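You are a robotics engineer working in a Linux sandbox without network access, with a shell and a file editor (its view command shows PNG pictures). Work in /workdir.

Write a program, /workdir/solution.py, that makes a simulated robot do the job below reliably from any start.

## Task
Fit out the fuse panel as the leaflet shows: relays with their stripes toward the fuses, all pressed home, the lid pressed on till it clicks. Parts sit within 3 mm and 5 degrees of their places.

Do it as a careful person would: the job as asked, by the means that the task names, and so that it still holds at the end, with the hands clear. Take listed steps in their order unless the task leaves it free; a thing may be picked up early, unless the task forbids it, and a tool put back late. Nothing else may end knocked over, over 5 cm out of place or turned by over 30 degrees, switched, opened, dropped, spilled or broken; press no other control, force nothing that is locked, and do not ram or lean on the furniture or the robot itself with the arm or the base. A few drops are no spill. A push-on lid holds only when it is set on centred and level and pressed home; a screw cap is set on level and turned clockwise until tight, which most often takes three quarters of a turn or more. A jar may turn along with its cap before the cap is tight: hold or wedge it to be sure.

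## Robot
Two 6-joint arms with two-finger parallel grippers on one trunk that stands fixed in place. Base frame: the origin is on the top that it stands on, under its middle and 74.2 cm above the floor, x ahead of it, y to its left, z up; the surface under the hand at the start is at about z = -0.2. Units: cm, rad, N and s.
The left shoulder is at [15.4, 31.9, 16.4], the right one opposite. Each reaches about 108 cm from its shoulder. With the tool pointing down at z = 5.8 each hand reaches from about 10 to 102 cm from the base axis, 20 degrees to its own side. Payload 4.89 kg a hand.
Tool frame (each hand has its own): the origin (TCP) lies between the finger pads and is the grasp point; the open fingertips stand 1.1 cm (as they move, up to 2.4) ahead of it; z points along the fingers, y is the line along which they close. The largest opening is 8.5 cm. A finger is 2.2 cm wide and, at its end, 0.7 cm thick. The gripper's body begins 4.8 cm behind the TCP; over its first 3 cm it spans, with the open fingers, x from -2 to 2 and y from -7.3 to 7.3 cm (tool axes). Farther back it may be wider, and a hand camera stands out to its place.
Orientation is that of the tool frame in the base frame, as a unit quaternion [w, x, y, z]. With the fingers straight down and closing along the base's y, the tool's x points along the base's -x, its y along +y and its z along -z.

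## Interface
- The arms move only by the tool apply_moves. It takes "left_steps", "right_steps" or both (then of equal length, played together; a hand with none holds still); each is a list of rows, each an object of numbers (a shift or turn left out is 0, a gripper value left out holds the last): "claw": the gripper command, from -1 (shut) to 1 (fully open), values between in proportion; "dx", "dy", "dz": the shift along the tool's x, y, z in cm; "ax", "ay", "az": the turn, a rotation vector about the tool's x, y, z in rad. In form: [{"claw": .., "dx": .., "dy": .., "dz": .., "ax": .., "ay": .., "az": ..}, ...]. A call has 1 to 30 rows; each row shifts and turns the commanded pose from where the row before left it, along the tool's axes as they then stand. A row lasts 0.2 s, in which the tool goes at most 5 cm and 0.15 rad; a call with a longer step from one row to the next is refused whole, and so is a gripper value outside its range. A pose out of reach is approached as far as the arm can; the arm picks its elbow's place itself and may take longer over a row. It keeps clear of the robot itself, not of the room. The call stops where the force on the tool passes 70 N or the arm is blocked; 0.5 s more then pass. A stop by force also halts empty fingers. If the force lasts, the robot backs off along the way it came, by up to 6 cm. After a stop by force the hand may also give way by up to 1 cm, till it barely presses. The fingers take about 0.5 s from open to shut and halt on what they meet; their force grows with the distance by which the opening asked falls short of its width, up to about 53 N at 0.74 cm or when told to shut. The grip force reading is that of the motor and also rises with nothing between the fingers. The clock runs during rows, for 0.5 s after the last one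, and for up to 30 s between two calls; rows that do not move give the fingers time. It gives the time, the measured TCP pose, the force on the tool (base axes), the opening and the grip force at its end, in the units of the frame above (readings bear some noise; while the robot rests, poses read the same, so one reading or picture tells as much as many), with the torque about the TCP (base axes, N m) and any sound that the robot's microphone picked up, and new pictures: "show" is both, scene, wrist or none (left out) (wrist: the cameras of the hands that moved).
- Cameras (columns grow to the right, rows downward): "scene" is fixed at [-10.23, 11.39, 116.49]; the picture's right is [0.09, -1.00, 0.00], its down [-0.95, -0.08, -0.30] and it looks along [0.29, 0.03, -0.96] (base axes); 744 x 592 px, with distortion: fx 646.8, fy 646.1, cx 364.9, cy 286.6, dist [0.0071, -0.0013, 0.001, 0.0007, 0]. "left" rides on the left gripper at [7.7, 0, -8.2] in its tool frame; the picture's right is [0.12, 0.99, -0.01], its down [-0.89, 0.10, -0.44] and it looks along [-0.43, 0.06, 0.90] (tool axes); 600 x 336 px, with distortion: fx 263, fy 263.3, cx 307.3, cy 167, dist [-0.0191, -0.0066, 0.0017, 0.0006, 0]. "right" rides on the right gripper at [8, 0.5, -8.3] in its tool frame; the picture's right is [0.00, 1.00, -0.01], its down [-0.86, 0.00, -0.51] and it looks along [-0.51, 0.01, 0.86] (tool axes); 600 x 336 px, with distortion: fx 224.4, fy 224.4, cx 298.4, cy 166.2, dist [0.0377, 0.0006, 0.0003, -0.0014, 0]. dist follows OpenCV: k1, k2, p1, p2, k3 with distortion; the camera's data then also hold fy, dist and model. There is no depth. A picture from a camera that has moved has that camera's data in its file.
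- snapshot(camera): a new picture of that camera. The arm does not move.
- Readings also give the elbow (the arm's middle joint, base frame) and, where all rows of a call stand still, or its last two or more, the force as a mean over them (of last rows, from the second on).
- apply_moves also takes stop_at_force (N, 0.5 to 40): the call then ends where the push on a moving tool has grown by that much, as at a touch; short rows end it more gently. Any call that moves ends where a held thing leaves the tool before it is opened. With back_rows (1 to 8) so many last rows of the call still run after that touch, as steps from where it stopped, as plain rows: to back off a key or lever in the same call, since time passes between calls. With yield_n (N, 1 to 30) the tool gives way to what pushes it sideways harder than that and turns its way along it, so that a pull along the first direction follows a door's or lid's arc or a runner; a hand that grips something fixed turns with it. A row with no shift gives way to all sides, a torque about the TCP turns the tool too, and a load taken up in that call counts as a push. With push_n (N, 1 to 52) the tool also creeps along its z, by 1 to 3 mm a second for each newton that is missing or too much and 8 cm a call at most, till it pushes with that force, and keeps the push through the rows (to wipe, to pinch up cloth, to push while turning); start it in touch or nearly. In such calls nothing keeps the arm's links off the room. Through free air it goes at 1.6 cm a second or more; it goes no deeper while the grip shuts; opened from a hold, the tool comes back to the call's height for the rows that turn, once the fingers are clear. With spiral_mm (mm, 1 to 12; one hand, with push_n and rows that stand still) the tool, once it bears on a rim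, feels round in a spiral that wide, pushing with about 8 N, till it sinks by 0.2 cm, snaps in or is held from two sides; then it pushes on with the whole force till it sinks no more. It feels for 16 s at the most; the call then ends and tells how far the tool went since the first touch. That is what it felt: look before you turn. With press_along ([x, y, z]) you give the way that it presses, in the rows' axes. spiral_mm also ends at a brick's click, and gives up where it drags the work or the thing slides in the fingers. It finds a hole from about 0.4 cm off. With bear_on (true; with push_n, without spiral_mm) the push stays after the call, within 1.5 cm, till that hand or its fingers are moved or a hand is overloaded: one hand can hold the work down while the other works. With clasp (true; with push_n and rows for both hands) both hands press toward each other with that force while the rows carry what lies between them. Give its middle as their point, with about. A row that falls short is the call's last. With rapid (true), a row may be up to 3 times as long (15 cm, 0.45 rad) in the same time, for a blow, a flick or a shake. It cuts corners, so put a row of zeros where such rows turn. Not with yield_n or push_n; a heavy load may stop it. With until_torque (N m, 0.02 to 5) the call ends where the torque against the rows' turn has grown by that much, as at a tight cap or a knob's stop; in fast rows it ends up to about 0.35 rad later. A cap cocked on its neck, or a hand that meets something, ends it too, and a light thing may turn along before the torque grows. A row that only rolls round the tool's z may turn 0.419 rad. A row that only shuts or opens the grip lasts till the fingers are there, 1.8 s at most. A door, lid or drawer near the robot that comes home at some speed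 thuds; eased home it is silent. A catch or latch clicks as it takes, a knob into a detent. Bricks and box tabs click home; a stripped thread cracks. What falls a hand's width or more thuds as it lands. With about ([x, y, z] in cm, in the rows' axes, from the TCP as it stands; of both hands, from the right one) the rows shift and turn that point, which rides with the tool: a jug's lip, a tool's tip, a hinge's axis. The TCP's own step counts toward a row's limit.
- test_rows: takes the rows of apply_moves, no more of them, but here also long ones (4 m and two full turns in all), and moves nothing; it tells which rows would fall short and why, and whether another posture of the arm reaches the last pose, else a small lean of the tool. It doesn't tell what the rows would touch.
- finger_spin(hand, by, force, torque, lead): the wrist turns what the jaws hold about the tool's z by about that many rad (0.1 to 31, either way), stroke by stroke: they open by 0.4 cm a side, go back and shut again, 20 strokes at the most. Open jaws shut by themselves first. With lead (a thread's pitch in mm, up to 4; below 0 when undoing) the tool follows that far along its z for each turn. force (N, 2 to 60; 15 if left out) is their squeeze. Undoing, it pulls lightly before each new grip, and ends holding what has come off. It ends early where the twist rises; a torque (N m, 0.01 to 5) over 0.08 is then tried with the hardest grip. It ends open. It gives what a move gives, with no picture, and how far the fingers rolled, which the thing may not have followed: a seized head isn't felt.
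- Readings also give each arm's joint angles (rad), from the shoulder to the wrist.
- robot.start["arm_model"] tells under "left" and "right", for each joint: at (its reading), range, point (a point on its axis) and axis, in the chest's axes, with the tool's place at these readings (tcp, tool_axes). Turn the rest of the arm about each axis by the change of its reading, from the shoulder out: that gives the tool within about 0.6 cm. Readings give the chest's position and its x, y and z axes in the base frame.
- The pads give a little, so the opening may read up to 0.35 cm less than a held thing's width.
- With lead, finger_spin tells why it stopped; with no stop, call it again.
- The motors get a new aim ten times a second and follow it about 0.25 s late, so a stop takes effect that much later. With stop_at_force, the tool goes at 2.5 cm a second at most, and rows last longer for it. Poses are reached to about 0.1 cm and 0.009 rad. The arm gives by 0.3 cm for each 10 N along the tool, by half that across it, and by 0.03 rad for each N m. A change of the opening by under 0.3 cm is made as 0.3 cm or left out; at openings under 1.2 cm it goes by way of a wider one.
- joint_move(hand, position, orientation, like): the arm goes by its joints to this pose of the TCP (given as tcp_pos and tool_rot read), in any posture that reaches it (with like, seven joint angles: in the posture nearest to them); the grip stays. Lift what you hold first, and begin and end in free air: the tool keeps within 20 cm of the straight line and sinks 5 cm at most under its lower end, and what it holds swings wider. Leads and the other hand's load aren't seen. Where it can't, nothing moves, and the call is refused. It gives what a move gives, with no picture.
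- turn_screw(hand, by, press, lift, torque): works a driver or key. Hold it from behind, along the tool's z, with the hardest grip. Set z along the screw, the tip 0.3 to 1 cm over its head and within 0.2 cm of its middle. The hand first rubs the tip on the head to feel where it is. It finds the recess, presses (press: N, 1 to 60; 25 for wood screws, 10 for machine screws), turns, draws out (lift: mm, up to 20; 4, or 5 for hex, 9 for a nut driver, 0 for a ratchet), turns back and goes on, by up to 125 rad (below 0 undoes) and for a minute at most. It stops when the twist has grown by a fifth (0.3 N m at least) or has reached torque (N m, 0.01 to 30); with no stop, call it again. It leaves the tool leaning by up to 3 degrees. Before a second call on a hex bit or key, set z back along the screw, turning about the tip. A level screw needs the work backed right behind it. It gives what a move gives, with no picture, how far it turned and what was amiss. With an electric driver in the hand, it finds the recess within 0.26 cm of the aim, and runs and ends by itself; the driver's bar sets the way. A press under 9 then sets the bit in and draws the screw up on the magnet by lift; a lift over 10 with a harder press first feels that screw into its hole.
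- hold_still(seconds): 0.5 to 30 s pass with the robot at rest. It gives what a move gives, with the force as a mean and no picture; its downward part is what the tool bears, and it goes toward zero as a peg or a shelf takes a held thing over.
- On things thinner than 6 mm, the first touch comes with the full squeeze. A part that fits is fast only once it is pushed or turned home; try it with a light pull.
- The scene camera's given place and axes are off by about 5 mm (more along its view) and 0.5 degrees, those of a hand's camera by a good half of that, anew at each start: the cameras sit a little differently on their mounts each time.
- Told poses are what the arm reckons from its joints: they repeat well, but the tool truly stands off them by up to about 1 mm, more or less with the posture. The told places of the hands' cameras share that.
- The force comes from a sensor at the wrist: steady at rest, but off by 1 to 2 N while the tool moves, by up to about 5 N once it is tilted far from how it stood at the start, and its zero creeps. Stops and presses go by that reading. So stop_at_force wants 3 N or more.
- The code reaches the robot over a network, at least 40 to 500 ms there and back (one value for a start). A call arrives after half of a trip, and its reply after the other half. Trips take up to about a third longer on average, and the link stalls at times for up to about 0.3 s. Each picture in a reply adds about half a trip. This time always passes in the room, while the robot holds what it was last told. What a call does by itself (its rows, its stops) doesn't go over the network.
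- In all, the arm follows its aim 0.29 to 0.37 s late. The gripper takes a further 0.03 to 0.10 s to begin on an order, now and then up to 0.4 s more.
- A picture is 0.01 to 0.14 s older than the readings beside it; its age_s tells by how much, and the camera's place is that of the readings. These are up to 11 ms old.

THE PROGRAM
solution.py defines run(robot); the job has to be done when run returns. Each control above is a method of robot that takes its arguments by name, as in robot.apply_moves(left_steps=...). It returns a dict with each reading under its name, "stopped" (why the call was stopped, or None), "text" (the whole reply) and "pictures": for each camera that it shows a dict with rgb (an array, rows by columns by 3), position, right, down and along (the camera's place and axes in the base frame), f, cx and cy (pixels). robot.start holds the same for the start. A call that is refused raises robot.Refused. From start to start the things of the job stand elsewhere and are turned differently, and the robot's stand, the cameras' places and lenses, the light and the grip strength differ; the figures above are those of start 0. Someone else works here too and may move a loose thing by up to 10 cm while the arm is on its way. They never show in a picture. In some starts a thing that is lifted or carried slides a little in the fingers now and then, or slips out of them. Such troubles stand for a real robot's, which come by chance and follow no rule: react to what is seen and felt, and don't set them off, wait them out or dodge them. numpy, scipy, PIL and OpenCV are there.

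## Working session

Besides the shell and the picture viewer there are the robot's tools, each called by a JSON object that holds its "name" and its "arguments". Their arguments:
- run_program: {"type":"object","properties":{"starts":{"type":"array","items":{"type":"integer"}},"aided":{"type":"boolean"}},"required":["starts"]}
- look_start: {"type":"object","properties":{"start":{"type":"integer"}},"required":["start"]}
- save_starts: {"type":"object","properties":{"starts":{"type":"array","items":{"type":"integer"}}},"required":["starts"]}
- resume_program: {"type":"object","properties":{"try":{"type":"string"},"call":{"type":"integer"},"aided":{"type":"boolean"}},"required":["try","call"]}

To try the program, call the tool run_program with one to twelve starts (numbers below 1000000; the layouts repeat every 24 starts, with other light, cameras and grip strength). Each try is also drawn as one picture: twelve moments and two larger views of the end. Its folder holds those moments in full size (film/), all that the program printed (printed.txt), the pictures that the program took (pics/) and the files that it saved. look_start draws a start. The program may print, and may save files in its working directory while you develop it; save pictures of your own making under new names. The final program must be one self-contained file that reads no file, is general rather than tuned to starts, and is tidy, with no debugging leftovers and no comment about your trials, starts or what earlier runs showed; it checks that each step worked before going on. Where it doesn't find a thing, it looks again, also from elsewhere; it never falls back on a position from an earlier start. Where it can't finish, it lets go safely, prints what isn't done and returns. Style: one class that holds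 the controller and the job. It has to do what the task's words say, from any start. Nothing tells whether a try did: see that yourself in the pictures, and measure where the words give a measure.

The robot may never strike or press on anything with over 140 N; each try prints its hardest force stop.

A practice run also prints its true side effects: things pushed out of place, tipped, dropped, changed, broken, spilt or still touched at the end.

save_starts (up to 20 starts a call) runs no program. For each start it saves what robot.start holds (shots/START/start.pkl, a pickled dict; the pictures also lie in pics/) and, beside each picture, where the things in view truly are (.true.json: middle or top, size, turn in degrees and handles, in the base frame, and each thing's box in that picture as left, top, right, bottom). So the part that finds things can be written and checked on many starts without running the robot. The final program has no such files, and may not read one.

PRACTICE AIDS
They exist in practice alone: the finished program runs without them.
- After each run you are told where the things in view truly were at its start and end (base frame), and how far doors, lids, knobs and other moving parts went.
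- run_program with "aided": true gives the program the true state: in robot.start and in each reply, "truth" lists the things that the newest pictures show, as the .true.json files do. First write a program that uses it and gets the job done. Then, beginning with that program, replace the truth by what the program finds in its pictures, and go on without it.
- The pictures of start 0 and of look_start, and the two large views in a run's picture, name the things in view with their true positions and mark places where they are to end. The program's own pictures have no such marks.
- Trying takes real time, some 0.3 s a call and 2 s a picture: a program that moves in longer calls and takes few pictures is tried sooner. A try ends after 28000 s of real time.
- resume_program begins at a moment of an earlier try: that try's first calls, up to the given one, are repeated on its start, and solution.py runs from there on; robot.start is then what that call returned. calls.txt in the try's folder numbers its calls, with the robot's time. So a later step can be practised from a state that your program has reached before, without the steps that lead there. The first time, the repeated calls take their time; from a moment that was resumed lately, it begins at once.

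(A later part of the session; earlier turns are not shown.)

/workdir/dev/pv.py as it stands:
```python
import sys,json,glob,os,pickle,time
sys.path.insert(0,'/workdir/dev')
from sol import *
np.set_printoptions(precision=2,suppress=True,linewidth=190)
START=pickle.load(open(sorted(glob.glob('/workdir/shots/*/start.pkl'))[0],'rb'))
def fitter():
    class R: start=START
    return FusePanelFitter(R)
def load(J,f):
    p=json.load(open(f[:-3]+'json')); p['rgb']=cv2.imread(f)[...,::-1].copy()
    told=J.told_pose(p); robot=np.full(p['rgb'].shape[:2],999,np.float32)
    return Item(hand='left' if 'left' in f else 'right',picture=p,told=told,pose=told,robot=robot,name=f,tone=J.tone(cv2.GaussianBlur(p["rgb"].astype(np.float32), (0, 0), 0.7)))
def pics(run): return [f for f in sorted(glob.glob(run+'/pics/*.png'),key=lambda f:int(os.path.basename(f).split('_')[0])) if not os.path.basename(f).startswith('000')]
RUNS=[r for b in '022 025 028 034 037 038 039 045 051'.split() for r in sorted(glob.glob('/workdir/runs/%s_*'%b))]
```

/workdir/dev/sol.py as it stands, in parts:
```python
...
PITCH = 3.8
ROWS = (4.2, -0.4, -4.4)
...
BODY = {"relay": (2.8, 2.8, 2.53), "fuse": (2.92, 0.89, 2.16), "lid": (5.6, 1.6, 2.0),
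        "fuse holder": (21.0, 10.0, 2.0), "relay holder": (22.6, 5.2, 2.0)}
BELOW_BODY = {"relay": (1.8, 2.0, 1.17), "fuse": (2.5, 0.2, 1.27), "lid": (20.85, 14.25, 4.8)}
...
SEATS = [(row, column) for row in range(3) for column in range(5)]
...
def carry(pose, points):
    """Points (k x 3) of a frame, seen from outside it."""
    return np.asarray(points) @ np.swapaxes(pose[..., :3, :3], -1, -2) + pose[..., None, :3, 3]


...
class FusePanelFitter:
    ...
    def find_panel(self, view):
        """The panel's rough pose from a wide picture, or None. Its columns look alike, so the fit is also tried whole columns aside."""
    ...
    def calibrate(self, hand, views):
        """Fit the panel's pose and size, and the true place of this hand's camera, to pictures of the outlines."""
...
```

{"name": "run_program", "arguments": {"starts": [180,186], "aided": false}}

```text
start 180: the program ran to its end; ended at 1665 s after 731 calls; force stops 0; side effects: none; picture: runs/053_start180/film.png
truly, at the start (base frame, cm): blade fuse middle [42.0, 2.2, -0.5], turned -55.0 degrees; blade fuse middle [8.9, 18.3, -0.5], turned 63.0 degrees; blade fuse middle [45.7, 11.8, -0.5], turned -143.0 degrees; blade fuse middle [28.4, 12.4, -0.5], turned 89.0 degrees; blade fuse middle [45.4, -5.0, -0.5], turned -53.0 degrees; blade fuse middle [16.9, 15.6, -0.5], turned -129.0 degrees; blade fuse middle [23.0, 14.8, -0.5], turned 10.0 degrees; blade fuse middle [48.3, 18.3, -0.5], turned 67.0 degrees; blade fuse middle [20.0, 8.2, -0.5], turned 9.0 degrees; cube relay middle [11.5, -20.0, 0.4], turned -120.0 degrees; cube relay middle [15.5, -27.3, 0.4], turned 166.0 degrees; cube relay middle [33.2, -14.9, 0.4], turned -35.0 degrees; cube relay middle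 [18.8, -10.8, 0.4], turned 20.0 degrees; cube relay middle [1.8, -20.5, 0.4], turned -34.0 degrees; panel lid middle [39.1, -28.7, 2.2], turned 161.0 degrees; fuse panel leaflet middle [64.6, -3.7, 12.8], turned -89.0 degrees
truly, at the end (base frame, cm): blade fuse middle [25.2, -0.8, 3.2], turned -93.0 degrees; blade fuse middle [28.7, -4.6, 3.2], turned 87.0 degrees; blade fuse middle [29.2, 2.5, 3.3], turned -93.0 degrees; blade fuse middle [25.7, 6.3, 3.2], turned 87.0 degrees; blade fuse middle [24.8, -7.9, 3.2], turned 87.0 degrees; blade fuse middle [28.5, -8.1, 3.2], turned 87.0 degrees; blade fuse middle [25.4, 2.7, 3.2], turned 87.0 degrees; blade fuse middle [29.0, -1.0, 3.2], turned 87.0 degrees; blade fuse middle [29.4, 6.0, 3.2], turned 87.0 degrees; blade fuse middle [25.0, -4.4, 3.3], turned 87.0 degrees; cube relay middle [33.0, -4.8, 3.5], turned -93.0 degrees; cube relay middle [33.6, 5.9, 3.6], turned -93.0 degrees; cube relay middle [33.5, 2.2, 3.5], turned -93.0 degrees; cube relay middle [33.3, -1.3, 3.5], turned -93.0 degrees; cube relay middle [32.8, -8.4, 3.6], turned -94.0 degrees; panel lid middle [29.3, -1.0, 4.7], turned -93.0 degrees
The panel is fitted out and its lid is on.

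start 186: the program ran to its end; ended at 1383 s after 680 calls; force stops 0; side effects: none; picture: runs/053_start186/film.png
truly, at the start (base frame, cm): blade fuse middle [18.1, 27.9, 0.3], turned 15.0 degrees; blade fuse middle [51.6, 4.5, 0.3], turned -148.0 degrees; blade fuse middle [19.5, 2.1, 0.3], turned 82.0 degrees; blade fuse middle [43.6, 16.4, 0.3], turned 54.0 degrees; blade fuse middle [49.1, 51.4, 0.3], turned -36.0 degrees; blade fuse middle [49.7, 21.8, 0.3], turned -62.0 degrees; blade fuse middle [20.3, 15.9, 0.3], turned -56.0 degrees; blade fuse middle [48.3, 30.8, 0.3], turned 109.0 degrees; blade fuse middle [28.2, 35.9, 0.3], turned 138.0 degrees; blade fuse middle [29.7, 21.5, 0.3], turned 72.0 degrees; cube relay middle [39.9, -29.6, 1.1], turned 56.0 degrees; cube relay middle [33.1, -10.7, 1.1], turned 53.0 degrees; cube relay middle [41.3, -21.4, 1.1], turned -92.0 degrees; cube relay middle [5.5, -23.4, 1.1], turned 131.0 degrees; cube relay middle [31.8, -19.7, 1.1], turned -9.0 degrees; panel lid middle [44.5, -7.9, 3.0], turned -101.0 degrees
truly, at the end (base frame, cm): blade fuse middle [29.4, 2.2, 4.0], turned 80.0 degrees; blade fuse middle [26.4, 6.4, 4.0], turned -100.0 degrees; blade fuse middle [25.1, -0.6, 4.0], turned 80.0 degrees; blade fuse middle [30.7, 9.2, 4.0], turned 80.0 degrees; blade fuse middle [27.7, 13.4, 4.0], turned 80.0 degrees; blade fuse middle [27.0, 9.9, 4.0], turned 80.0 degrees; blade fuse middle [28.8, -1.3, 4.1], turned 80.0 degrees; blade fuse middle [30.1, 5.7, 4.0], turned 80.0 degrees; blade fuse middle [31.3, 12.7, 4.0], turned 80.0 degrees; blade fuse middle [25.7, 2.9, 4.0], turned 80.0 degrees; cube relay middle [33.6, 1.4, 4.4], turned -101.0 degrees; cube relay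 middle [35.5, 12.0, 4.3], turned -101.0 degrees; cube relay middle [34.9, 8.5, 4.3], turned -100.0 degrees; cube relay middle [33.0, -1.9, 4.4], turned -100.0 degrees; cube relay middle [34.3, 5.1, 4.3], turned -100.0 degrees; panel lid middle [30.4, 5.7, 5.5], turned -100.0 degrees
fit_seat[(0, 2)]: the relay is no longer where it was
fit_seat[(1, 3)]: the hands find no place to meet
The panel is fitted out and its lid is on.
```

{"name": "run_program", "arguments": {"starts": [189,192,194,196,198,200,202,204,205,206,208,214], "aided": false}}

```text
start 189: the program ran to its end; ended at 1767 s after 859 calls; force stops 0; side effects: none; picture: runs/054_start189/film.png
truly, at the start (base frame, cm): blade fuse middle [17.1, 14.6, 0.2], turned 165.0 degrees; blade fuse middle [39.0, 38.1, 0.2], turned 122.0 degrees; blade fuse middle [48.1, 19.9, 0.2], turned 23.0 degrees; blade fuse middle [17.4, 32.0, 0.2], turned -85.0 degrees; blade fuse middle [12.8, 21.6, 0.2], turned 157.0 degrees; blade fuse middle [26.3, 49.7, 0.2], turned -71.0 degrees; blade fuse middle [41.4, 32.2, 0.2], turned -21.0 degrees; blade fuse middle [32.6, 47.7, 0.2], turned -99.0 degrees; blade fuse middle [41.2, 5.5, 0.2], turned -138.0 degrees; blade fuse middle [40.1, 12.6, 0.2], turned 77.0 degrees; cube relay middle [18.2, -9.6, 1.1], turned -117.0 degrees; cube relay middle [13.0, -21.5, 1.1], turned -4.0 degrees; cube relay middle [17.2, 4.1, 1.1], turned -149.0 degrees; cube relay middle [9.4, -4.7, 1.1], turned 11.0 degrees; panel lid middle [47.9, -28.3, 3.0], turned 0.0 degrees; fuse panel leaflet middle [63.2, 4.7, 12.7], turned -88.0 degrees
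truly, at the end (base frame, cm): blade fuse middle [22.6, 5.4, 4.0], turned 92.0 degrees; blade fuse middle [26.4, 2.0, 4.0], turned -88.0 degrees; blade fuse middle [22.8, -1.7, 4.0], turned 92.0 degrees; blade fuse middle [26.2, 9.0, 4.0], turned 92.0 degrees; blade fuse middle [22.4, 12.4, 4.0], turned 92.0 degrees; blade fuse middle [22.5, 8.9, 4.0], turned 92.0 degrees; blade fuse middle [26.5, -1.6, 4.0], turned 92.0 degrees; blade fuse middle [26.3, 5.5, 4.0], turned 92.0 degrees; blade fuse middle [22.7, 1.9, 3.9], turned 92.0 degrees; blade fuse middle [26.1, 12.5, 4.0], turned 92.0 degrees; cube relay middle [30.3, 12.6, 4.2], turned -89.0 degrees; cube relay middle [30.6, 2.1, 4.3], turned -88.0 degrees; cube relay middle [30.4, 9.1, 4.3], turned -89.0 degrees; cube relay middle [30.7, -1.4, 4.2], turned -89.0 degrees; cube relay middle [30.5, 5.6, 4.2], turned -88.0 degrees; panel lid middle [26.6, 5.5, 5.4], turned 92.0 degrees
fit_seat[(0, 1)]: the hand was held up on the way down
fit_seat[(0, 3)]: the relay does not go into its socket
fit_seat[(0, 3)]: the relay does not go into its socket
The panel is fitted out and its lid is on.

start 192: the program ran to its end; ended at 1327 s after 617 calls; force stops 0; side effects: none; picture: runs/054_start192/film.png
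truly, at the start (base frame, cm): blade fuse middle [19.5, 40.2, 0.3], turned -63.0 degrees; blade fuse middle [43.0, 6.1, 0.3], turned -10.0 degrees; blade fuse middle [49.4, 29.4, 0.3], turned 141.0 degrees; blade fuse middle [36.9, 51.4, 0.3], turned 166.0 degrees; blade fuse middle [36.9, 22.7, 0.3], turned -5.0 degrees; blade fuse middle [26.1, 20.8, 0.3], turned -10.0 degrees; blade fuse middle [43.6, 16.3, 0.3], turned 116.0 degrees; blade fuse middle [53.6, 42.6, 0.3], turned 92.0 degrees; blade fuse middle [19.5, 27.6, 0.3], turned 22.0 degrees; cube relay middle [8.8, -25.6, 1.2], turned 131.0 degrees; cube relay middle [18.4, -7.2, 1.2], turned -113.0 degrees; cube relay middle [45.4, -1.4, 1.2], turned -173.0 degrees; cube relay middle [35.5, -7.9, 1.2], turned -29.0 degrees; cube relay middle [23.6, -34.3, 1.2], turned 140.0 degrees; panel lid middle [35.5, -22.6, 3.2], turned 70.0 degrees; fuse holder middle [34.8, 35.7, 0.8], turned -99.0 degrees
truly, at the end (base frame, cm): blade fuse middle [27.9, 4.1, 4.3], turned -99.0 degrees; blade fuse middle [24.5, 8.5, 4.3], turned 81.0 degrees; blade fuse middle [23.3, 1.0, 4.3], turned 81.0 degrees; blade fuse middle [29.0, 11.6, 4.3], turned 81.0 degrees; blade fuse middle [25.7, 16.0, 4.3], turned 81.0 degrees; blade fuse middle [27.3, 0.4, 4.3], turned 81.0 degrees; blade fuse middle [25.1, 12.2, 4.3], turned 81.0 degrees; blade fuse middle [28.5, 7.9, 4.3], turned 81.0 degrees; blade fuse middle [23.9, 4.8, 4.3], turned 81.0 degrees; blade fuse middle [29.6, 15.3, 4.3], turned 81.0 degrees; cube relay middle [34.1, 14.7, 4.7], turned -99.0 degrees; cube relay middle [32.4, 3.4, 4.6], turned -99.0 degrees; cube relay middle [33.6, 10.9, 4.6], turned -99.0 degrees; cube relay middle [31.8, -0.4, 4.7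], turned -99.0 degrees; cube relay middle [33.0, 7.1, 4.7], turned -98.0 degrees; panel lid middle [28.8, 7.8, 5.8], turned 81.0 degrees
The panel is fitted out and its lid is on.

start 194: the program ran to its end; ended at 1576 s after 640 calls; force stops 0; side effects: none; picture: runs/054_start194/film.png
truly, at the start (base frame, cm): blade fuse middle [39.0, 3.2, -0.4], turned -59.0 degrees; blade fuse middle [42.8, 13.7, -0.4], turned 32.0 degrees; blade fuse middle [45.7, -1.2, -0.4], turned -39.0 degrees; blade fuse middle [14.4, 12.7, -0.4], turned 59.0 degrees; blade fuse middle [46.0, 24.8, -0.4], turned 163.0 degrees; blade fuse middle [17.5, 18.9, -0.4], turned 70.0 degrees; blade fuse middle [19.4, 33.2, -0.4], turned -61.0 degrees; blade fuse middle [41.8, 31.4, -0.4], turned -74.0 degrees; blade fuse middle [41.0, 21.2, -0.4], turned 176.0 degrees; blade fuse middle [11.5, -5.7, -0.4], turned 24.0 degrees; cube relay middle [13.7, -19.1, 0.6], turned -112.0 degrees; cube relay middle [21.6, -11.6, 0.6], turned 6.0 degrees; cube relay middle [12.8, -26.0, 0.6], turned -143.0 degrees; cube relay middle [31.3, -8.7, 0.6], turned 36.0 degrees; cube relay middle [29.5, -26.7, 0.6], turned -80.0 degrees; panel lid middle [45.4, -20.9, 2.5], turned -96.0 degrees
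truly, at the end (base frame, cm): blade fuse middle [26.5, 1.1, 3.5], turned 89.0 degrees; blade fuse middle [22.7, 4.9, 3.5], turned -91.0 degrees; blade fuse middle [22.9, 12.2, 3.5], turned 89.0 degrees; blade fuse middle [22.6, -2.4, 3.5], turned -91.0 degrees; blade fuse middle [26.7, 8.5, 3.5], turned -91.0 degrees; blade fuse middle [26.4, -2.6, 3.5], turned 89.0 degrees; blade fuse middle [22.8, 8.5, 3.5], turned 89.0 degrees; blade fuse middle [26.6, 4.8, 3.5], turned 89.0 degrees; blade fuse middle [22.7, 1.2, 3.5], turned 89.0 degrees; blade fuse middle [26.8, 12.1, 3.5], turned 89.0 degrees; cube relay middle [31.0, 1.1, 3.8], turned -92.0 degrees; cube relay middle [31.2, 12.1, 3.9], turned -92.0 degrees; cube relay middle [31.1, 8.3, 3.9], turned -91.0 degrees; cube relay middle [31.0, 4.6, 3.9], turned -91.0 degrees; cube relay middle [30.9, -2.6, 3.8], turned -91.0 degrees; panel lid middle [27.0, 4.8, 5.0], turned -91.0 degrees
The panel is fitted out and its lid is on.

start 196: the program ran to its end; ended at 1468 s after 653 calls; force stops 0; side effects: none; picture: runs/054_start196/film.png
truly, at the start (base frame, cm): blade fuse middle [6.1, 16.9, -0.1], turned 159.0 degrees; blade fuse middle [15.9, 14.3, -0.1], turned 8.0 degrees; blade fuse middle [46.1, 20.1, -0.1], turned 84.0 degrees; blade fuse middle [38.3, -18.3, -0.1], turned 149.0 degrees; blade fuse middle [34.3, 38.2, -0.1], turned 108.0 degrees; blade fuse middle [41.6, 13.9, -0.1], turned 151.0 degrees; blade fuse middle [11.8, -8.7, -0.1], turned 98.0 degrees; blade fuse middle [40.9, 0.5, -0.1], turned 173.0 degrees; blade fuse middle [47.8, 0.6, -0.1], turned 10.0 degrees; blade fuse middle [12.2, 21.2, -0.1], turned 99.0 degrees; cube relay middle [25.2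, -18.3, 0.8], turned -73.0 degrees; cube relay middle [49.9, -22.5, 0.8], turned 130.0 degrees; cube relay middle [42.4, -8.5, 0.8], turned -40.0 degrees; panel lid middle [52.7, -41.6, 2.7], turned 40.0 degrees; fuse panel leaflet middle [64.2, 12.0, 12.8], turned -80.0 degrees; fuse holder middle [27.7, 27.9, 0.4], turned -47.0 degrees
truly, at the end (base frame, cm): blade fuse middle [24.6, -5.5, 3.7], turned -81.0 degrees; blade fuse middle [28.9, -8.5, 3.7], turned 99.0 degrees; blade fuse middle [23.5, 1.6, 3.8], turned 99.0 degrees; blade fuse middle [27.8, -1.4, 3.7], turned 99.0 degrees; blade fuse middle [25.7, -12.7, 3.7], turned 99.0 degrees; blade fuse middle [29.4, -12.1, 3.7], turned -81.0 degrees; blade fuse middle [24.1, -2.0, 3.7], turned 99.0 degrees; blade fuse middle [28.4, -4.9, 3.8], turned 99.0 degrees; blade fuse middle [27.3, 2.1, 3.7], turned -81.0 degrees; blade fuse middle [25.1, -9.1, 3.7], turned -81.0 degrees; cube relay middle [31.6, 2.8, 4.0], turned -81.0 degrees; cube relay middle [33.2, -7.9, 4.1], turned -82.0 degrees; cube relay middle [32.1, -0.8, 4.0], turned -82.0 degrees; cube relay middle [32.6, -4.3, 4.1], turned -81.0 degrees; cube relay middle [33.7, -11.4, 4.1], turned -82.0 degrees; panel lid middle [28.7, -4.9, 5.2], turned 99.0 degrees
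fit_seat[(0, 1)]: the relay slipped out of the fingers
The panel is fitted out and its lid is on.

start 198: the program ran to its end; ended at 1469 s after 785 calls; force stops 3, the hardest at 90 N; side effects: none; picture: runs/054_start198/film.png
truly, at the start (base frame, cm): blade fuse middle [45.9, 3.5, -0.4], turned 125.0 degrees; blade fuse middle [41.6, 29.2, -0.4], turned 9.0 degrees; blade fuse middle [10.9, 12.1, -0.4], turned -13.0 degrees; blade fuse middle [29.4, 15.7, -0.4], turned -5.0 degrees; blade fuse middle [37.2, 26.1, -0.4], turned -167.0 degrees; blade fuse middle [44.6, 11.6, -0.4], turned -176.0 degrees; blade fuse middle [34.7, 13.3, -0.4], turned 122.0 degrees; blade fuse middle [15.1, 24.7, -0.4], turned -149.0 degrees; blade fuse middle [20.3, 15.6, -0.4], turned -152.0 degrees; blade fuse middle [39.6, 18.4, -0.4], turned 38.0 degrees; cube relay middle [16.6, 1.4, 0.5], turned 172.0 degrees; cube relay middle [46.5, -9.0, 0.5], turned -34.0 degrees; cube relay middle [37.9, -11.5, 0.5], turned -36.0 degrees; cube relay middle [35.3, -18.7, 0.5], turned 110.0 degrees; cube relay middle [13.6, -6.7, 0.5], turned -15.0 degrees; panel lid middle [55.9, -26.5, 2.4], turned -157.0 degrees
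truly, at the end (base frame, cm): blade fuse middle [30.3, -3.1, 3.4], turned -85.0 degrees; blade fuse middle [26.1, 0.2, 3.4], turned 95.0 degrees; blade fuse middle [25.4, 7.6, 3.5], turned -85.0 degrees; blade fuse middle [26.8, -7.1, 3.5], turned 95.0 degrees; blade fuse middle [29.6, 4.3, 3.5], turned -85.0 degrees; blade fuse middle [30.6, -6.8, 3.5], turned -85.0 degrees; blade fuse middle [25.7, 3.9, 3.4], turned 95.0 degrees; blade fuse middle [29.9, 0.6, 3.5], turned 95.0 degrees; blade fuse middle [29.3, 8.0, 3.5], turned -85.0 degrees; blade fuse middle [26.4, -3.4, 3.5], turned -85.0 degrees; cube relay middle [34.8, -2.8, 3.8], turned -85.0 degrees; cube relay middle [33.7, 8.3, 3.8], turned -85.0 degrees; cube relay middle [34.1, 4.7, 3.8], turned -85.0 degrees; cube relay middle [34.4, 0.9, 3.8], turned -85.0 degrees; cube relay middle [35.1, -6.4, 3.8], turned -85.0 degrees; panel lid middle [30.3, 0.6, 5.0], turned -85.0 degrees
The panel is fitted out and its lid is on.

start 200: the program ran to its end; ended at 1437 s after 707 calls; force stops 1, the hardest at 70 N; side effects: none; picture: runs/054_start200/film.png
truly, at the start (base frame, cm): blade fuse middle [46.0, 3.1, -0.3], turned -105.0 degrees; blade fuse middle [17.6, 7.4, -0.3], turned 98.0 degrees; blade fuse middle [43.0, 14.9, -0.3], turned 23.0 degrees; blade fuse middle [19.3, -8.5, -0.3], turned -44.0 degrees; blade fuse middle [15.8, -19.4, -0.3], turned -10.0 degrees; blade fuse middle [24.7, -3.5, -0.3], turned 92.0 degrees; blade fuse middle [41.2, 21.6, -0.3], turned 71.0 degrees; blade fuse middle [39.5, 2.9, -0.3], turned 83.0 degrees; blade fuse middle [21.3, 1.1, -0.3], turned -99.0 degrees; blade fuse middle [42.0, -10.1, -0.3], turned 168.0 degrees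; cube relay middle [35.6, -30.4, 0.7], turned 30.0 degrees; cube relay middle [20.2, -59.8, 0.7], turned 163.0 degrees; cube relay middle [42.1, -22.9, 0.7], turned -49.0 degrees; cube relay middle [42.1, -30.7, 0.7], turned 7.0 degrees; cube relay middle [19.7, -49.4, 0.7], turned -125.0 degrees; panel lid middle [56.9, -47.4, 2.6], turned -37.0 degrees
truly, at the end (base frame, cm): blade fuse middle [26.5, -15.5, 3.8], turned 97.0 degrees; blade fuse middle [30.9, -18.6, 3.7], turned 97.0 degrees; blade fuse middle [25.5, -8.0, 3.7], turned 97.0 degrees; blade fuse middle [27.5, -22.9, 3.7], turned -83.0 degrees; blade fuse middle [30.0, -11.1, 3.7], turned 97.0 degrees; blade fuse middle [26.0, -11.7, 3.7], turned -83.0 degrees; blade fuse middle [31.4, -22.4, 3.7], turned -83.0 degrees; blade fuse middle [30.4, -14.9, 3.7], turned 97.0 degrees; blade fuse middle [29.5, -7.4, 3.7], turned 97.0 degrees; blade fuse middle [27.0, -19.2, 3.8], turned 97.0 degrees; cube relay middle [34.0, -6.8, 4.0], turned -83.0 degrees; cube relay middle [35.4, -18.1, 4.1], turned -82.0 degrees; cube relay middle [34.5, -10.6, 4.0], turned -83.0 degrees; cube relay middle [35.0, -14.4, 4.1], turned -83.0 degrees; cube relay middle [35.9, -21.8, 4.1], turned -83.0 degrees; panel lid middle [30.8, -14.9, 5.3], turned -82.0 degrees
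fit_seat[(1, 1)]: the hands find no place to meet
The panel is fitted out and its lid is on.

start 202: the program ran to its end; ended at 1450 s after 730 calls; force stops 0; side effects: none; picture: runs/054_start202/film.png
truly, at the start (base frame, cm): blade fuse middle [30.8, 47.6, 0.3], turned 84.0 degrees; blade fuse middle [37.9, 16.8, 0.3], turned 67.0 degrees; blade fuse middle [42.6, 51.3, 0.3], turned 115.0 degrees; blade fuse middle [44.1, 7.0, 0.3], turned 175.0 degrees; blade fuse middle [37.6, 46.3, 0.3], turned 58.0 degrees; blade fuse middle [43.8, 1.2, 0.3], turned 29.0 degrees; blade fuse middle [43.7, 16.8, 0.3], turned -82.0 degrees; blade fuse middle [19.2, 32.7, 0.3], turned -55.0 degrees; blade fuse middle [28.4, 37.4, 0.3], turned -173.0 degrees; blade fuse middle [7.4, 7.3, 0.3], turned -144.0 degrees; cube relay middle [31.4, -21.5, 1.2], turned -30.0 degrees; cube relay middle [11.3, -16.5, 1.2], turned -157.0 degrees; cube relay middle [33.3, -14.1, 1.2], turned -21.0 degrees; cube relay middle [10.1, -2.1, 1.2], turned -23.0 degrees; cube relay middle [13.4, 4.8, 1.2], turned -57.0 degrees; panel lid middle [36.9, -38.8, 3.1], turned 175.0 degrees
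truly, at the end (base frame, cm): blade fuse middle [28.9, 0.4, 4.2], turned 78.0 degrees; blade fuse middle [25.9, 4.7, 4.2], turned 78.0 degrees; blade fuse middle [24.3, -2.4, 4.2], turned 78.0 degrees; blade fuse middle [27.4, 11.9, 4.2], turned 78.0 degrees; blade fuse middle [30.4, 7.5, 4.2], turned -102.0 degrees; blade fuse middle [26.6, 8.2, 4.2], turned 78.0 degrees; blade fuse middle [28.1, -3.2, 4.2], turned -102.0 degrees; blade fuse middle [29.6, 3.9, 4.2], turned -102.0 degrees; blade fuse middle [31.1, 11.0, 4.2], turned 78.0 degrees; blade fuse middle [25.1, 1.2, 4.2], turned 78.0 degrees; cube relay middle [33.2, -0.6, 4.5], turned -103.0 degrees; cube relay middle [35.5, 10.1, 4.5], turned -102.0 degrees; cube relay middle [34.7, 6.5, 4.5], turned -102.0 degrees; cube relay middle [33.9, 3.0, 4.5], turned -102.0 degrees; cube relay middle [32.4, -4.1, 4.4], turned -102.0 degrees; panel lid middle [30.0, 3.8, 5.7], turned -102.0 degrees
The panel is fitted out and its lid is on.

start 204: the program ran to its end; ended at 1531 s after 664 calls; force stops 1, the hardest at 70 N; side effects: none; picture: runs/054_start204/film.png
truly, at the start (base frame, cm): blade fuse middle [42.0, 2.2, -0.5], turned -55.0 degrees; blade fuse middle [8.9, 18.3, -0.5], turned 63.0 degrees; blade fuse middle [45.7, 11.8, -0.5], turned -143.0 degrees; blade fuse middle [28.4, 12.4, -0.5], turned 89.0 degrees; blade fuse middle [45.4, -5.0, -0.5], turned -53.0 degrees; blade fuse middle [16.9, 15.6, -0.5], turned -129.0 degrees; blade fuse middle [16.1, 31.7, -0.5], turned 122.0 degrees; blade fuse middle [23.0, 14.8, -0.5], turned 10.0 degrees; blade fuse middle [48.3, 18.3, -0.5], turned 67.0 degrees; blade fuse middle [20.0, 8.2, -0.5], turned 9.0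 degrees; cube relay middle [11.5, -20.0, 0.4], turned -120.0 degrees; cube relay middle [15.5, -27.3, 0.4], turned 166.0 degrees; cube relay middle [33.2, -14.9, 0.4], turned -35.0 degrees; cube relay middle [18.8, -10.8, 0.4], turned 20.0 degrees; cube relay middle [1.8, -20.5, 0.4], turned -34.0 degrees; panel lid middle [39.1, -28.7, 2.2], turned 161.0 degrees
truly, at the end (base frame, cm): blade fuse middle [25.2, -0.8, 3.2], turned -93.0 degrees; blade fuse middle [28.7, -4.6, 3.2], turned 87.0 degrees; blade fuse middle [29.2, 2.5, 3.2], turned 87.0 degrees; blade fuse middle [25.7, 6.3, 3.3], turned 87.0 degrees; blade fuse middle [24.8, -7.9, 3.2], turned -93.0 degrees; blade fuse middle [28.5, -8.1, 3.2], turned -93.0 degrees; blade fuse middle [25.4, 2.8, 3.2], turned 87.0 degrees; blade fuse middle [29.0, -1.0, 3.2], turned 87.0 degrees; blade fuse middle [29.4, 6.1, 3.2], turned 87.0 degrees; blade fuse middle [25.0, -4.4, 3.3], turned -93.0 degrees; cube relay middle [33.0, -4.8, 3.5], turned -93.0 degrees; cube relay middle [33.6, 5.8, 3.5], turned -93.0 degrees; cube relay middle [33.5, 2.3, 3.5], turned -94.0 degrees; cube relay middle [33.2, -1.3, 3.5], turned -93.0 degrees; cube relay middle [32.8, -8.3, 3.5], turned -93.0 degrees; panel lid middle [29.3, -1.0, 4.7], turned -94.0 degrees
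fit_seat[(1, 0)]: the jaws did not close on the fuse
The panel is fitted out and its lid is on.

start 205: the program ran to its end; ended at 1462 s after 753 calls; force stops 0; side effects: none; picture: runs/054_start205/film.png
truly, at the start (base frame, cm): blade fuse middle [19.6, 43.1, 0.4], turned 48.0 degrees; blade fuse middle [48.7, 11.2, 0.4], turned -37.0 degrees; blade fuse middle [57.4, 32.5, 0.4], turned -51.0 degrees; blade fuse middle [51.9, 49.3, 0.4], turned -53.0 degrees; blade fuse middle [32.1, 19.2, 1.0], turned -168.0 degrees; blade fuse middle [13.7, 30.3, 0.4], turned 144.0 degrees; blade fuse middle [26.3, 28.0, 0.4], turned -33.0 degrees; blade fuse middle [38.4, 48.9, 0.4], turned -96.0 degrees; blade fuse middle [43.7, 28.1, 0.4], turned 33.0 degrees; blade fuse middle [38.7, 20.5, 0.4], turned 65.0 degrees; cube relay middle [11.0, 3.5, 1.3], turned -113.0 degrees; cube relay middle [31.4, -38.0, 1.3], turned -91.0 degrees; cube relay middle [45.2, -1.3, 1.3], turned 118.0 degrees; cube relay middle [22.6, -13.8, 1.3], turned -120.0 degrees; cube relay middle [40.4, 6.3, 1.3], turned 132.0 degrees; panel lid middle [37.3, -19.7, 3.2], turned 94.0 degrees
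truly, at the end (base frame, cm): blade fuse middle [24.7, 8.5, 4.2], turned 77.0 degrees; blade fuse middle [27.5, 4.2, 4.1], turned 77.0 degrees; blade fuse middle [23.1, 1.6, 4.1], turned -103.0 degrees; blade fuse middle [29.1, 11.1, 4.2], turned -103.0 degrees; blade fuse middle [26.3, 15.4, 4.2], turned -103.0 degrees; blade fuse middle [25.5, 11.9, 4.2], turned 77.0 degrees; blade fuse middle [26.7, 0.7, 4.2], turned -103.0 degrees; blade fuse middle [28.3, 7.7, 4.2], turned -103.0 degrees; blade fuse middle [23.9, 5.0, 4.2], turned 77.0 degrees; blade fuse middle [29.9, 14.6, 4.2], turned 77.0 degrees; cube relay middle [34.1, 13.6, 4.5], turned -103.0 degrees; cube relay middle [31.7, 3.3, 4.5], turned -103.0 degrees; cube relay middle [33.3, 10.1, 4.4], turned -102.0 degrees; cube relay middle [30.9, -0.2, 4.4], turned -103.0 degrees; cube relay middle [32.5, 6.8, 4.5], turned -103.0 degrees; panel lid middle [28.7, 7.6, 5.6], turned 77.0 degrees
fit_seat[(2, 2)]: the jaws did not close on the fuse
The panel is fitted out and its lid is on.

start 206: the program ran to its end; ended at 1687 s after 799 calls; force stops 0; side effects: none; picture: runs/054_start206/film.png
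truly, at the start (base frame, cm): blade fuse middle [10.4, 1.1, 0.2], turned -155.0 degrees; blade fuse middle [9.3, 11.5, 0.2], turned -20.0 degrees; blade fuse middle [6.7, -6.8, 0.2], turned -153.0 degrees; blade fuse middle [12.9, -19.9, 0.2], turned 95.0 degrees; blade fuse middle [37.5, 7.5, 0.2], turned 115.0 degrees; blade fuse middle [2.4, 17.3, 0.2], turned 64.0 degrees; blade fuse middle [23.1, 2.5, 0.3], turned -109.0 degrees; blade fuse middle [39.1, -12.6, 0.2], turned -169.0 degrees; blade fuse middle [40.0, -0.5, 0.2], turned -44.0 degrees; cube relay middle [33.2, -30.9, 1.1], turned -57.0 degrees; cube relay middle [22.7, -39.2, 1.1], turned -135.0 degrees; cube relay middle [10.5, -13.1, 1.1], turned -65.0 degrees; cube relay middle [36.8, -54.1, 1.1], turned -133.0 degrees; panel lid middle [45.3, -31.1, 3.1], turned -86.0 degrees; fuse panel leaflet middle [62.4, -4.7, 13.6], turned -77.0 degrees; relay holder middle [29.2, -40.4, 0.7], turned -76.0 degrees
truly, at the end (base frame, cm): blade fuse middle [22.0, -12.3, 4.2], turned 104.0 degrees; blade fuse middle [26.7, -15.0, 4.2], turned -76.0 degrees; blade fuse middle [25.0, -7.9, 4.2], turned 104.0 degrees; blade fuse middle [23.8, -19.5, 4.1], turned -76.0 degrees; blade fuse middle [20.3, -5.1, 4.1], turned -76.0 degrees; blade fuse middle [27.6, -18.6, 4.2], turned 104.0 degrees; blade fuse middle [21.2, -8.8, 4.2], turned -76.0 degrees; blade fuse middle [25.8, -11.4, 4.1], turned 104.0 degrees; blade fuse middle [22.9, -15.9, 4.2], turned 104.0 degrees; blade fuse middle [24.1, -4.2, 4.1], turned 104.0 degrees; cube relay middle [31.1, -14.0, 4.5], turned -77.0 degrees; cube relay middle [28.4, -3.2, 4.4], turned -76.0 degrees; cube relay middle [29.2, -6.7, 4.5], turned -77.0 degrees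; cube relay middle [31.9, -17.6, 4.4], turned -76.0 degrees; cube relay middle [30.2, -10.3, 4.5], turned -76.0 degrees; panel lid middle [26.2, -11.3, 5.6], turned -76.0 degrees
The panel is fitted out and its lid is on.

start 208: the program ran to its end; ended at 1642 s after 668 calls; force stops 0; side effects: none; picture: runs/054_start208/film.png
truly, at the start (base frame, cm): blade fuse middle [35.6, 14.2, 0.3], turned 175.0 degrees; blade fuse middle [37.3, 34.4, 0.3], turned -33.0 degrees; blade fuse middle [19.0, 22.0, 0.3], turned -59.0 degrees; blade fuse middle [41.7, 39.9, 0.3], turned -149.0 degrees; blade fuse middle [18.7, 42.3, 0.3], turned 64.0 degrees; blade fuse middle [5.1, 24.8, 0.3], turned -40.0 degrees; blade fuse middle [32.4, 6.4, 0.3], turned -131.0 degrees; blade fuse middle [46.6, 33.6, 0.3], turned 46.0 degrees; cube relay middle [21.2, -9.6, 1.2], turned -121.0 degrees; cube relay middle [-2.0, -35.2, 1.2], turned 126.0 degrees; cube relay middle [31.1, -0.9, 1.2], turned 120.0 degrees; cube relay middle [15.2, -8.7, 1.2], turned -164.0 degrees; panel lid middle [30.1, -33.8, 3.1], turned -83.0 degrees; fuse panel leaflet middle [54.9, 0.0, 14.1], turned -102.0 degrees; fuse holder middle [26.1, 33.2, 0.8], turned -101.0 degrees
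truly, at the end (base frame, cm): blade fuse middle [18.2, 2.0, 4.2], turned -101.0 degrees; blade fuse middle [15.1, 6.3, 4.2], turned -101.0 degrees; blade fuse middle [19.6, 9.1, 4.2], turned 79.0 degrees; blade fuse middle [16.5, 13.5, 4.2], turned 79.0 degrees; blade fuse middle [13.7, -0.8, 4.2], turned -101.0 degrees; blade fuse middle [15.8, 9.8, 4.2], turned 79.0 degrees; blade fuse middle [17.5, -1.6, 4.2], turned -101.0 degrees; blade fuse middle [18.9, 5.6, 4.2], turned 79.0 degrees; blade fuse middle [20.3, 12.7, 4.2], turned 79.0 degrees; blade fuse middle [14.4, 2.7, 4.2], turned 79.0 degrees; cube relay middle [22.5, 1.1, 4.6], turned -100.0 degrees; cube relay middle [24.6, 11.9, 4.4], turned -101.0 degrees; cube relay middle [23.9, 8.4, 4.5], turned -101.0 degrees; cube relay middle [23.3, 4.8, 4.5], turned -101.0 degrees; cube relay middle [21.8, -2.5, 4.5], turned -101.0 degrees; panel lid middle [19.3, 5.5, 5.7], turned -101.0 degrees
The panel is fitted out and its lid is on.

start 214: the program ran to its end; ended at 1493 s after 728 calls; force stops 0; side effects: none; picture: runs/054_start214/film.png
truly, at the start (base frame, cm): blade fuse middle [39.6, 23.9, -0.4], turned -4.0 degrees; blade fuse middle [26.5, 22.9, -0.4], turned 146.0 degrees; blade fuse middle [8.4, 3.2, -0.4], turned 41.0 degrees; blade fuse middle [33.0, 24.2, -0.4], turned -69.0 degrees; blade fuse middle [8.1, 12.6, -0.4], turned 90.0 degrees; blade fuse middle [42.3, 33.9, -0.4], turned -27.0 degrees; blade fuse middle [-0.3, 30.6, -0.4], turned 116.0 degrees; blade fuse middle [21.4, -4.3, -0.4], turned 98.0 degrees; cube relay middle [41.6, 14.7, 0.6], turned 148.0 degrees; cube relay middle [41.5, -1.2, 0.6], turned -23.0 degrees; cube relay middle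 [36.0, 8.4, 0.6], turned -155.0 degrees; cube relay middle [7.0, -12.9, 0.6], turned 166.0 degrees; cube relay middle [15.1, -8.7, 0.6], turned 69.0 degrees; panel lid middle [42.6, -24.2, 2.5], turned -116.0 degrees; fuse panel leaflet middle [60.3, 16.5, 11.7], turned -84.0 degrees; fuse holder middle [27.3, 37.6, 0.2], turned -26.0 degrees
truly, at the end (base frame, cm): blade fuse middle [23.9, 4.4, 3.5], turned 99.0 degrees; blade fuse middle [19.5, 7.4, 3.5], turned 99.0 degrees; blade fuse middle [18.4, 14.6, 3.6], turned 99.0 degrees; blade fuse middle [22.8, 11.6, 3.5], turned 99.0 degrees; blade fuse middle [20.7, 0.1, 3.5], turned 99.0 degrees; blade fuse middle [19.0, 11.0, 3.6], turned -81.0 degrees; blade fuse middle [24.5, 0.7, 3.6], turned 99.0 degrees; blade fuse middle [23.4, 8.0, 3.6], turned -81.0 degrees; blade fuse middle [22.3, 15.2, 3.6], turned 99.0 degrees; blade fuse middle [20.1, 3.8, 3.5], turned 99.0 degrees; cube relay middle [28.3, 5.1, 3.9], turned -81.0 degrees; cube relay middle [26.7, 16.0, 3.9], turned -82.0 degrees; cube relay middle [27.1, 12.3, 3.9], turned -81.0 degrees; cube relay middle [27.8, 8.6, 3.8], turned -81.0 degrees; cube relay middle [28.9, 1.3, 3.9], turned -81.0 degrees; panel lid middle [23.7, 8.1, 5.0], turned -81.0 degrees
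fit_seat[(1, 0)]: the fuse slipped out of the fingers
The panel is fitted out and its lid is on.
```

```bash
cd /workdir && cat > tmp/truth54.txt <<'E'
180 25.2 -0.8 3.2 -93 28.7 -4.6 3.2 87 29.2 2.5 3.3 -93 25.7 6.3 3.2 87 24.8 -7.9 3.2 87 28.5 -8.1 3.2 87 25.4 2.7 3.2 87 29.0 -1.0 3.2 87 29.4 6.0 3.2 87 25.0 -4.4 3.3 87 33.0 -4.8 3.5 -93 33.6 5.9 3.6 -93 33.5 2.2 3.5 -93 33.3 -1.3 3.5 -93 32.8 -8.4 3.6 -94 29.3 -1.0 4.7 -93
186 29.4 2.2 4.0 80 26.4 6.4 4.0 -100 25.1 -0.6 4.0 80 30.7 9.2 4.0 80 27.7 13.4 4.0 80 27.0 9.9 4.0 80 28.8 -1.3 4.1 80 30.1 5.7 4.0 80 31.3 12.7 4.0 80 25.7 2.9 4.0 80 33.6 1.4 4.4 -101 35.5 12.0 4.3 -101 34.9 8.5 4.3 -100 33.0 -1.9 4.4 -100 34.3 5.1 4.3 -100 30.4 5.7 5.5 -100
189 22.6 5.4 4.0 92 26.4 2.0 4.0 -88 22.8 -1.7 4.0 92 26.2 9.0 4.0 92 22.4 12.4 4.0 92 22.5 8.9 4.0 92 26.5 -1.6 4.0 92 26.3 5.5 4.0 92 22.7 1.9 3.9 92 26.1 12.5 4.0 92 30.3 12.6 4.2 -89 30.6 2.1 4.3 -88 30.4 9.1 4.3 -89 30.7 -1.4 4.2 -89 30.5 5.6 4.2 -88 26.6 5.5 5.4 92
192 27.9 4.1 4.3 -99 24.5 8.5 4.3 81 23.3 1.0 4.3 81 29.0 11.6 4.3 81 25.7 16.0 4.3 81 27.3 0.4 4.3 81 25.1 12.2 4.3 81 28.5 7.9 4.3 81 23.9 4.8 4.3 81 29.6 15.3 4.3 81 34.1 14.7 4.7 -99 32.4 3.4 4.6 -99 33.6 10.9 4.6 -99 31.8 -0.4 4.7 -99 33.0 7.1 4.7 -98 28.8 7.8 5.8 81
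194 26.5 1.1 3.5 89 22.7 4.9 3.5 -91 22.9 12.2 3.5 89 22.6 -2.4 3.5 -91 26.7 8.5 3.5 -91 26.4 -2.6 3.5 89 22.8 8.5 3.5 89 26.6 4.8 3.5 89 22.7 1.2 3.5 89 26.8 12.1 3.5 89 31.0 1.1 3.8 -92 31.2 12.1 3.9 -92 31.1 8.3 3.9 -91 31.0 4.6 3.9 -91 30.9 -2.6 3.8 -91 27.0 4.8 5.0 -91
196 24.6 -5.5 3.7 -81 28.9 -8.5 3.7 99 23.5 1.6 3.8 99 27.8 -1.4 3.7 99 25.7 -12.7 3.7 99 29.4 -12.1 3.7 -81 24.1 -2.0 3.7 99 28.4 -4.9 3.8 99 27.3 2.1 3.7 -81 25.1 -9.1 3.7 -81 31.6 2.8 4.0 -81 33.2 -7.9 4.1 -82 32.1 -0.8 4.0 -82 32.6 -4.3 4.1 -81 33.7 -11.4 4.1 -82 28.7 -4.9 5.2 99
198 30.3 -3.1 3.4 -85 26.1 0.2 3.4 95 25.4 7.6 3.5 -85 26.8 -7.1 3.5 95 29.6 4.3 3.5 -85 30.6 -6.8 3.5 -85 25.7 3.9 3.4 95 29.9 0.6 3.5 95 29.3 8.0 3.5 -85 26.4 -3.4 3.5 -85 34.8 -2.8 3.8 -85 33.7 8.3 3.8 -85 34.1 4.7 3.8 -85 34.4 0.9 3.8 -85 35.1 -6.4 3.8 -85 30.3 0.6 5.0 -85
200 26.5 -15.5 3.8 97 30.9 -18.6 3.7 97 25.5 -8.0 3.7 97 27.5 -22.9 3.7 -83 30.0 -11.1 3.7 97 26.0 -11.7 3.7 -83 31.4 -22.4 3.7 -83 30.4 -14.9 3.7 97 29.5 -7.4 3.7 97 27.0 -19.2 3.8 97 34.0 -6.8 4.0 -83 35.4 -18.1 4.1 -82 34.5 -10.6 4.0 -83 35.0 -14.4 4.1 -83 35.9 -21.8 4.1 -83 30.8 -14.9 5.3 -82
202 28.9 0.4 4.2 78 25.9 4.7 4.2 78 24.3 -2.4 4.2 78 27.4 11.9 4.2 78 30.4 7.5 4.2 -102 26.6 8.2 4.2 78 28.1 -3.2 4.2 -102 29.6 3.9 4.2 -102 31.1 11.0 4.2 78 25.1 1.2 4.2 78 33.2 -0.6 4.5 -103 35.5 10.1 4.5 -102 34.7 6.5 4.5 -102 33.9 3.0 4.5 -102 32.4 -4.1 4.4 -102 30.0 3.8 5.7 -102
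204 25.2 -0.8 3.2 -93 28.7 -4.6 3.2 87 29.2 2.5 3.2 87 25.7 6.3 3.3 87 24.8 -7.9 3.2 -93 28.5 -8.1 3.2 -93 25.4 2.8 3.2 87 29.0 -1.0 3.2 87 29.4 6.1 3.2 87 25.0 -4.4 3.3 -93 33.0 -4.8 3.5 -93 33.6 5.8 3.5 -93 33.5 2.3 3.5 -94 33.2 -1.3 3.5 -93 32.8 -8.3 3.5 -93 29.3 -1.0 4.7 -94
205 24.7 8.5 4.2 77 27.5 4.2 4.1 77 23.1 1.6 4.1 -103 29.1 11.1 4.2 -103 26.3 15.4 4.2 -103 25.5 11.9 4.2 77 26.7 0.7 4.2 -103 28.3 7.7 4.2 -103 23.9 5.0 4.2 77 29.9 14.6 4.2 77 34.1 13.6 4.5 -103 31.7 3.3 4.5 -103 33.3 10.1 4.4 -102 30.9 -0.2 4.4 -103 32.5 6.8 4.5 -103 28.7 7.6 5.6 77
206 22.0 -12.3 4.2 104 26.7 -15.0 4.2 -76 25.0 -7.9 4.2 104 23.8 -19.5 4.1 -76 20.3 -5.1 4.1 -76 27.6 -18.6 4.2 104 21.2 -8.8 4.2 -76 25.8 -11.4 4.1 104 22.9 -15.9 4.2 104 24.1 -4.2 4.1 104 31.1 -14.0 4.5 -77 28.4 -3.2 4.4 -76 29.2 -6.7 4.5 -77 31.9 -17.6 4.4 -76 30.2 -10.3 4.5 -76 26.2 -11.3 5.6 -76
208 18.2 2.0 4.2 -101 15.1 6.3 4.2 -101 19.6 9.1 4.2 79 16.5 13.5 4.2 79 13.7 -0.8 4.2 -101 15.8 9.8 4.2 79 17.5 -1.6 4.2 -101 18.9 5.6 4.2 79 20.3 12.7 4.2 79 14.4 2.7 4.2 79 22.5 1.1 4.6 -100 24.6 11.9 4.4 -101 23.9 8.4 4.5 -101 23.3 4.8 4.5 -101 21.8 -2.5 4.5 -101 19.3 5.5 5.7 -101
214 23.9 4.4 3.5 99 19.5 7.4 3.5 99 18.4 14.6 3.6 99 22.8 11.6 3.5 99 20.7 0.1 3.5 99 19.0 11.0 3.6 -81 24.5 0.7 3.6 99 23.4 8.0 3.6 -81 22.3 15.2 3.6 99 20.1 3.8 3.5 99 28.3 5.1 3.9 -81 26.7 16.0 3.9 -82 27.1 12.3 3.9 -81 27.8 8.6 3.8 -81 28.9 1.3 3.9 -81 23.7 8.1 5.0 -81
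E
cat > dev/t_truth.py <<'E'
from pv import *
ends=[]
for line in open('/workdir/tmp/truth54.txt'):
    n,*v=line.split(); T=np.array(v,float).reshape(16,4); run=sorted(glob.glob('/workdir/runs/05[34]_start'+n))[-1]
    J=fitter(); V=[load(J,f) for f in pics(run)[:12]]; J.panel=J.find_panel(V[0])
    for W in (V[2:6],V[7:11]): J.calibrate(W[0].hand,W)
    L=carry(inv(J.panel),T[:,:3]); k=J.seat_kind
    S=np.array([((c-2)*PITCH,ROWS[r],(BODY[k((r,c))][2]-BELOW_BODY[k((r,c))][2])/2) for r,c in SEATS]+[(0,0,3.4-1.4)])*J.scale
    i,j=linear_sum_assignment(norm(L[:,None]-S,axis=-1)); d=L-S[j]; a=np.degrees(np.arctan2(J.panel[1,0],J.panel[0,0]))
    print(n,'parts off max %.1f mm (height %+.1f..%+.1f), lid %.1f mm, turn max %.1f deg, relays %.1f'%(10*norm(d[:15],axis=1).max(),10*d[:15,2].min(),10*d[:15,2].max(),10*norm(d[15]),np.abs((T[:,3]-a+90)%180-90).max(),np.abs(T[10:15,3]-a).max()))
    im=cv2.imread(run+'/film.png')[400:600,960:1280]; cv2.putText(im,n,(3,190),0,.6,(0,255,255),2); ends.append(im)
ends+=[0*ends[0]]*2; cv2.imwrite('/workdir/tmp/ends54.png',np.vstack([np.hstack(ends[i:i+4]) for i in range(0,16,4)]))
E
cd dev && export OMP_NUM_THREADS=1 && python3 t_truth.py && python3 sheet.py 054 && python3 sheet.py 053 && python3 -c "
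import cv2,numpy as np
cv2.imwrite('/workdir/tmp/sheet_last.png',np.vstack([cv2.imread('/workdir/tmp/sheet_053.png'),cv2.imread('/workdir/tmp/sheet_054.png')]))"
```

```text
180 parts off max 2.0 mm (height -0.3..+1.5), lid 0.5 mm, turn max 1.0 deg, relays 1.0
186 parts off max 2.3 mm (height +0.1..+1.9), lid 0.7 mm, turn max 1.0 deg, relays 1.0
189 parts off max 1.4 mm (height -0.5..+1.3), lid 0.3 mm, turn max 0.8 deg, relays 0.8
192 parts off max 1.7 mm (height -0.3..+1.3), lid 0.9 mm, turn max 0.7 deg, relays 0.7
194 parts off max 1.8 mm (height -0.4..+1.3), lid 0.6 mm, turn max 0.9 deg, relays 0.9
196 parts off max 2.0 mm (height -0.2..+1.6), lid 0.8 mm, turn max 0.6 deg, relays 0.6
198 parts off max 1.6 mm (height -1.6..+0.1), lid 0.8 mm, turn max 0.3 deg, relays 0.3
200 parts off max 2.0 mm (height -0.0..+1.7), lid 0.7 mm, turn max 0.6 deg, relays 0.6
202 parts off max 1.6 mm (height +0.4..+1.4), lid 1.0 mm, turn max 0.9 deg, relays 0.9
204 parts off max 1.5 mm (height -0.4..+0.6), lid 0.5 mm, turn max 1.0 deg, relays 1.0
205 parts off max 1.4 mm (height -0.8..+1.0), lid 0.5 mm, turn max 1.0 deg, relays 1.0
206 parts off max 1.5 mm (height -0.5..+1.2), lid 0.7 mm, turn max 0.8 deg, relays 0.8
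208 parts off max 2.5 mm (height +0.5..+2.5), lid 1.4 mm, turn max 0.6 deg, relays 0.6
214 parts off max 2.0 mm (height -0.7..+1.0), lid 1.3 mm, turn max 0.7 deg, relays 0.7
```

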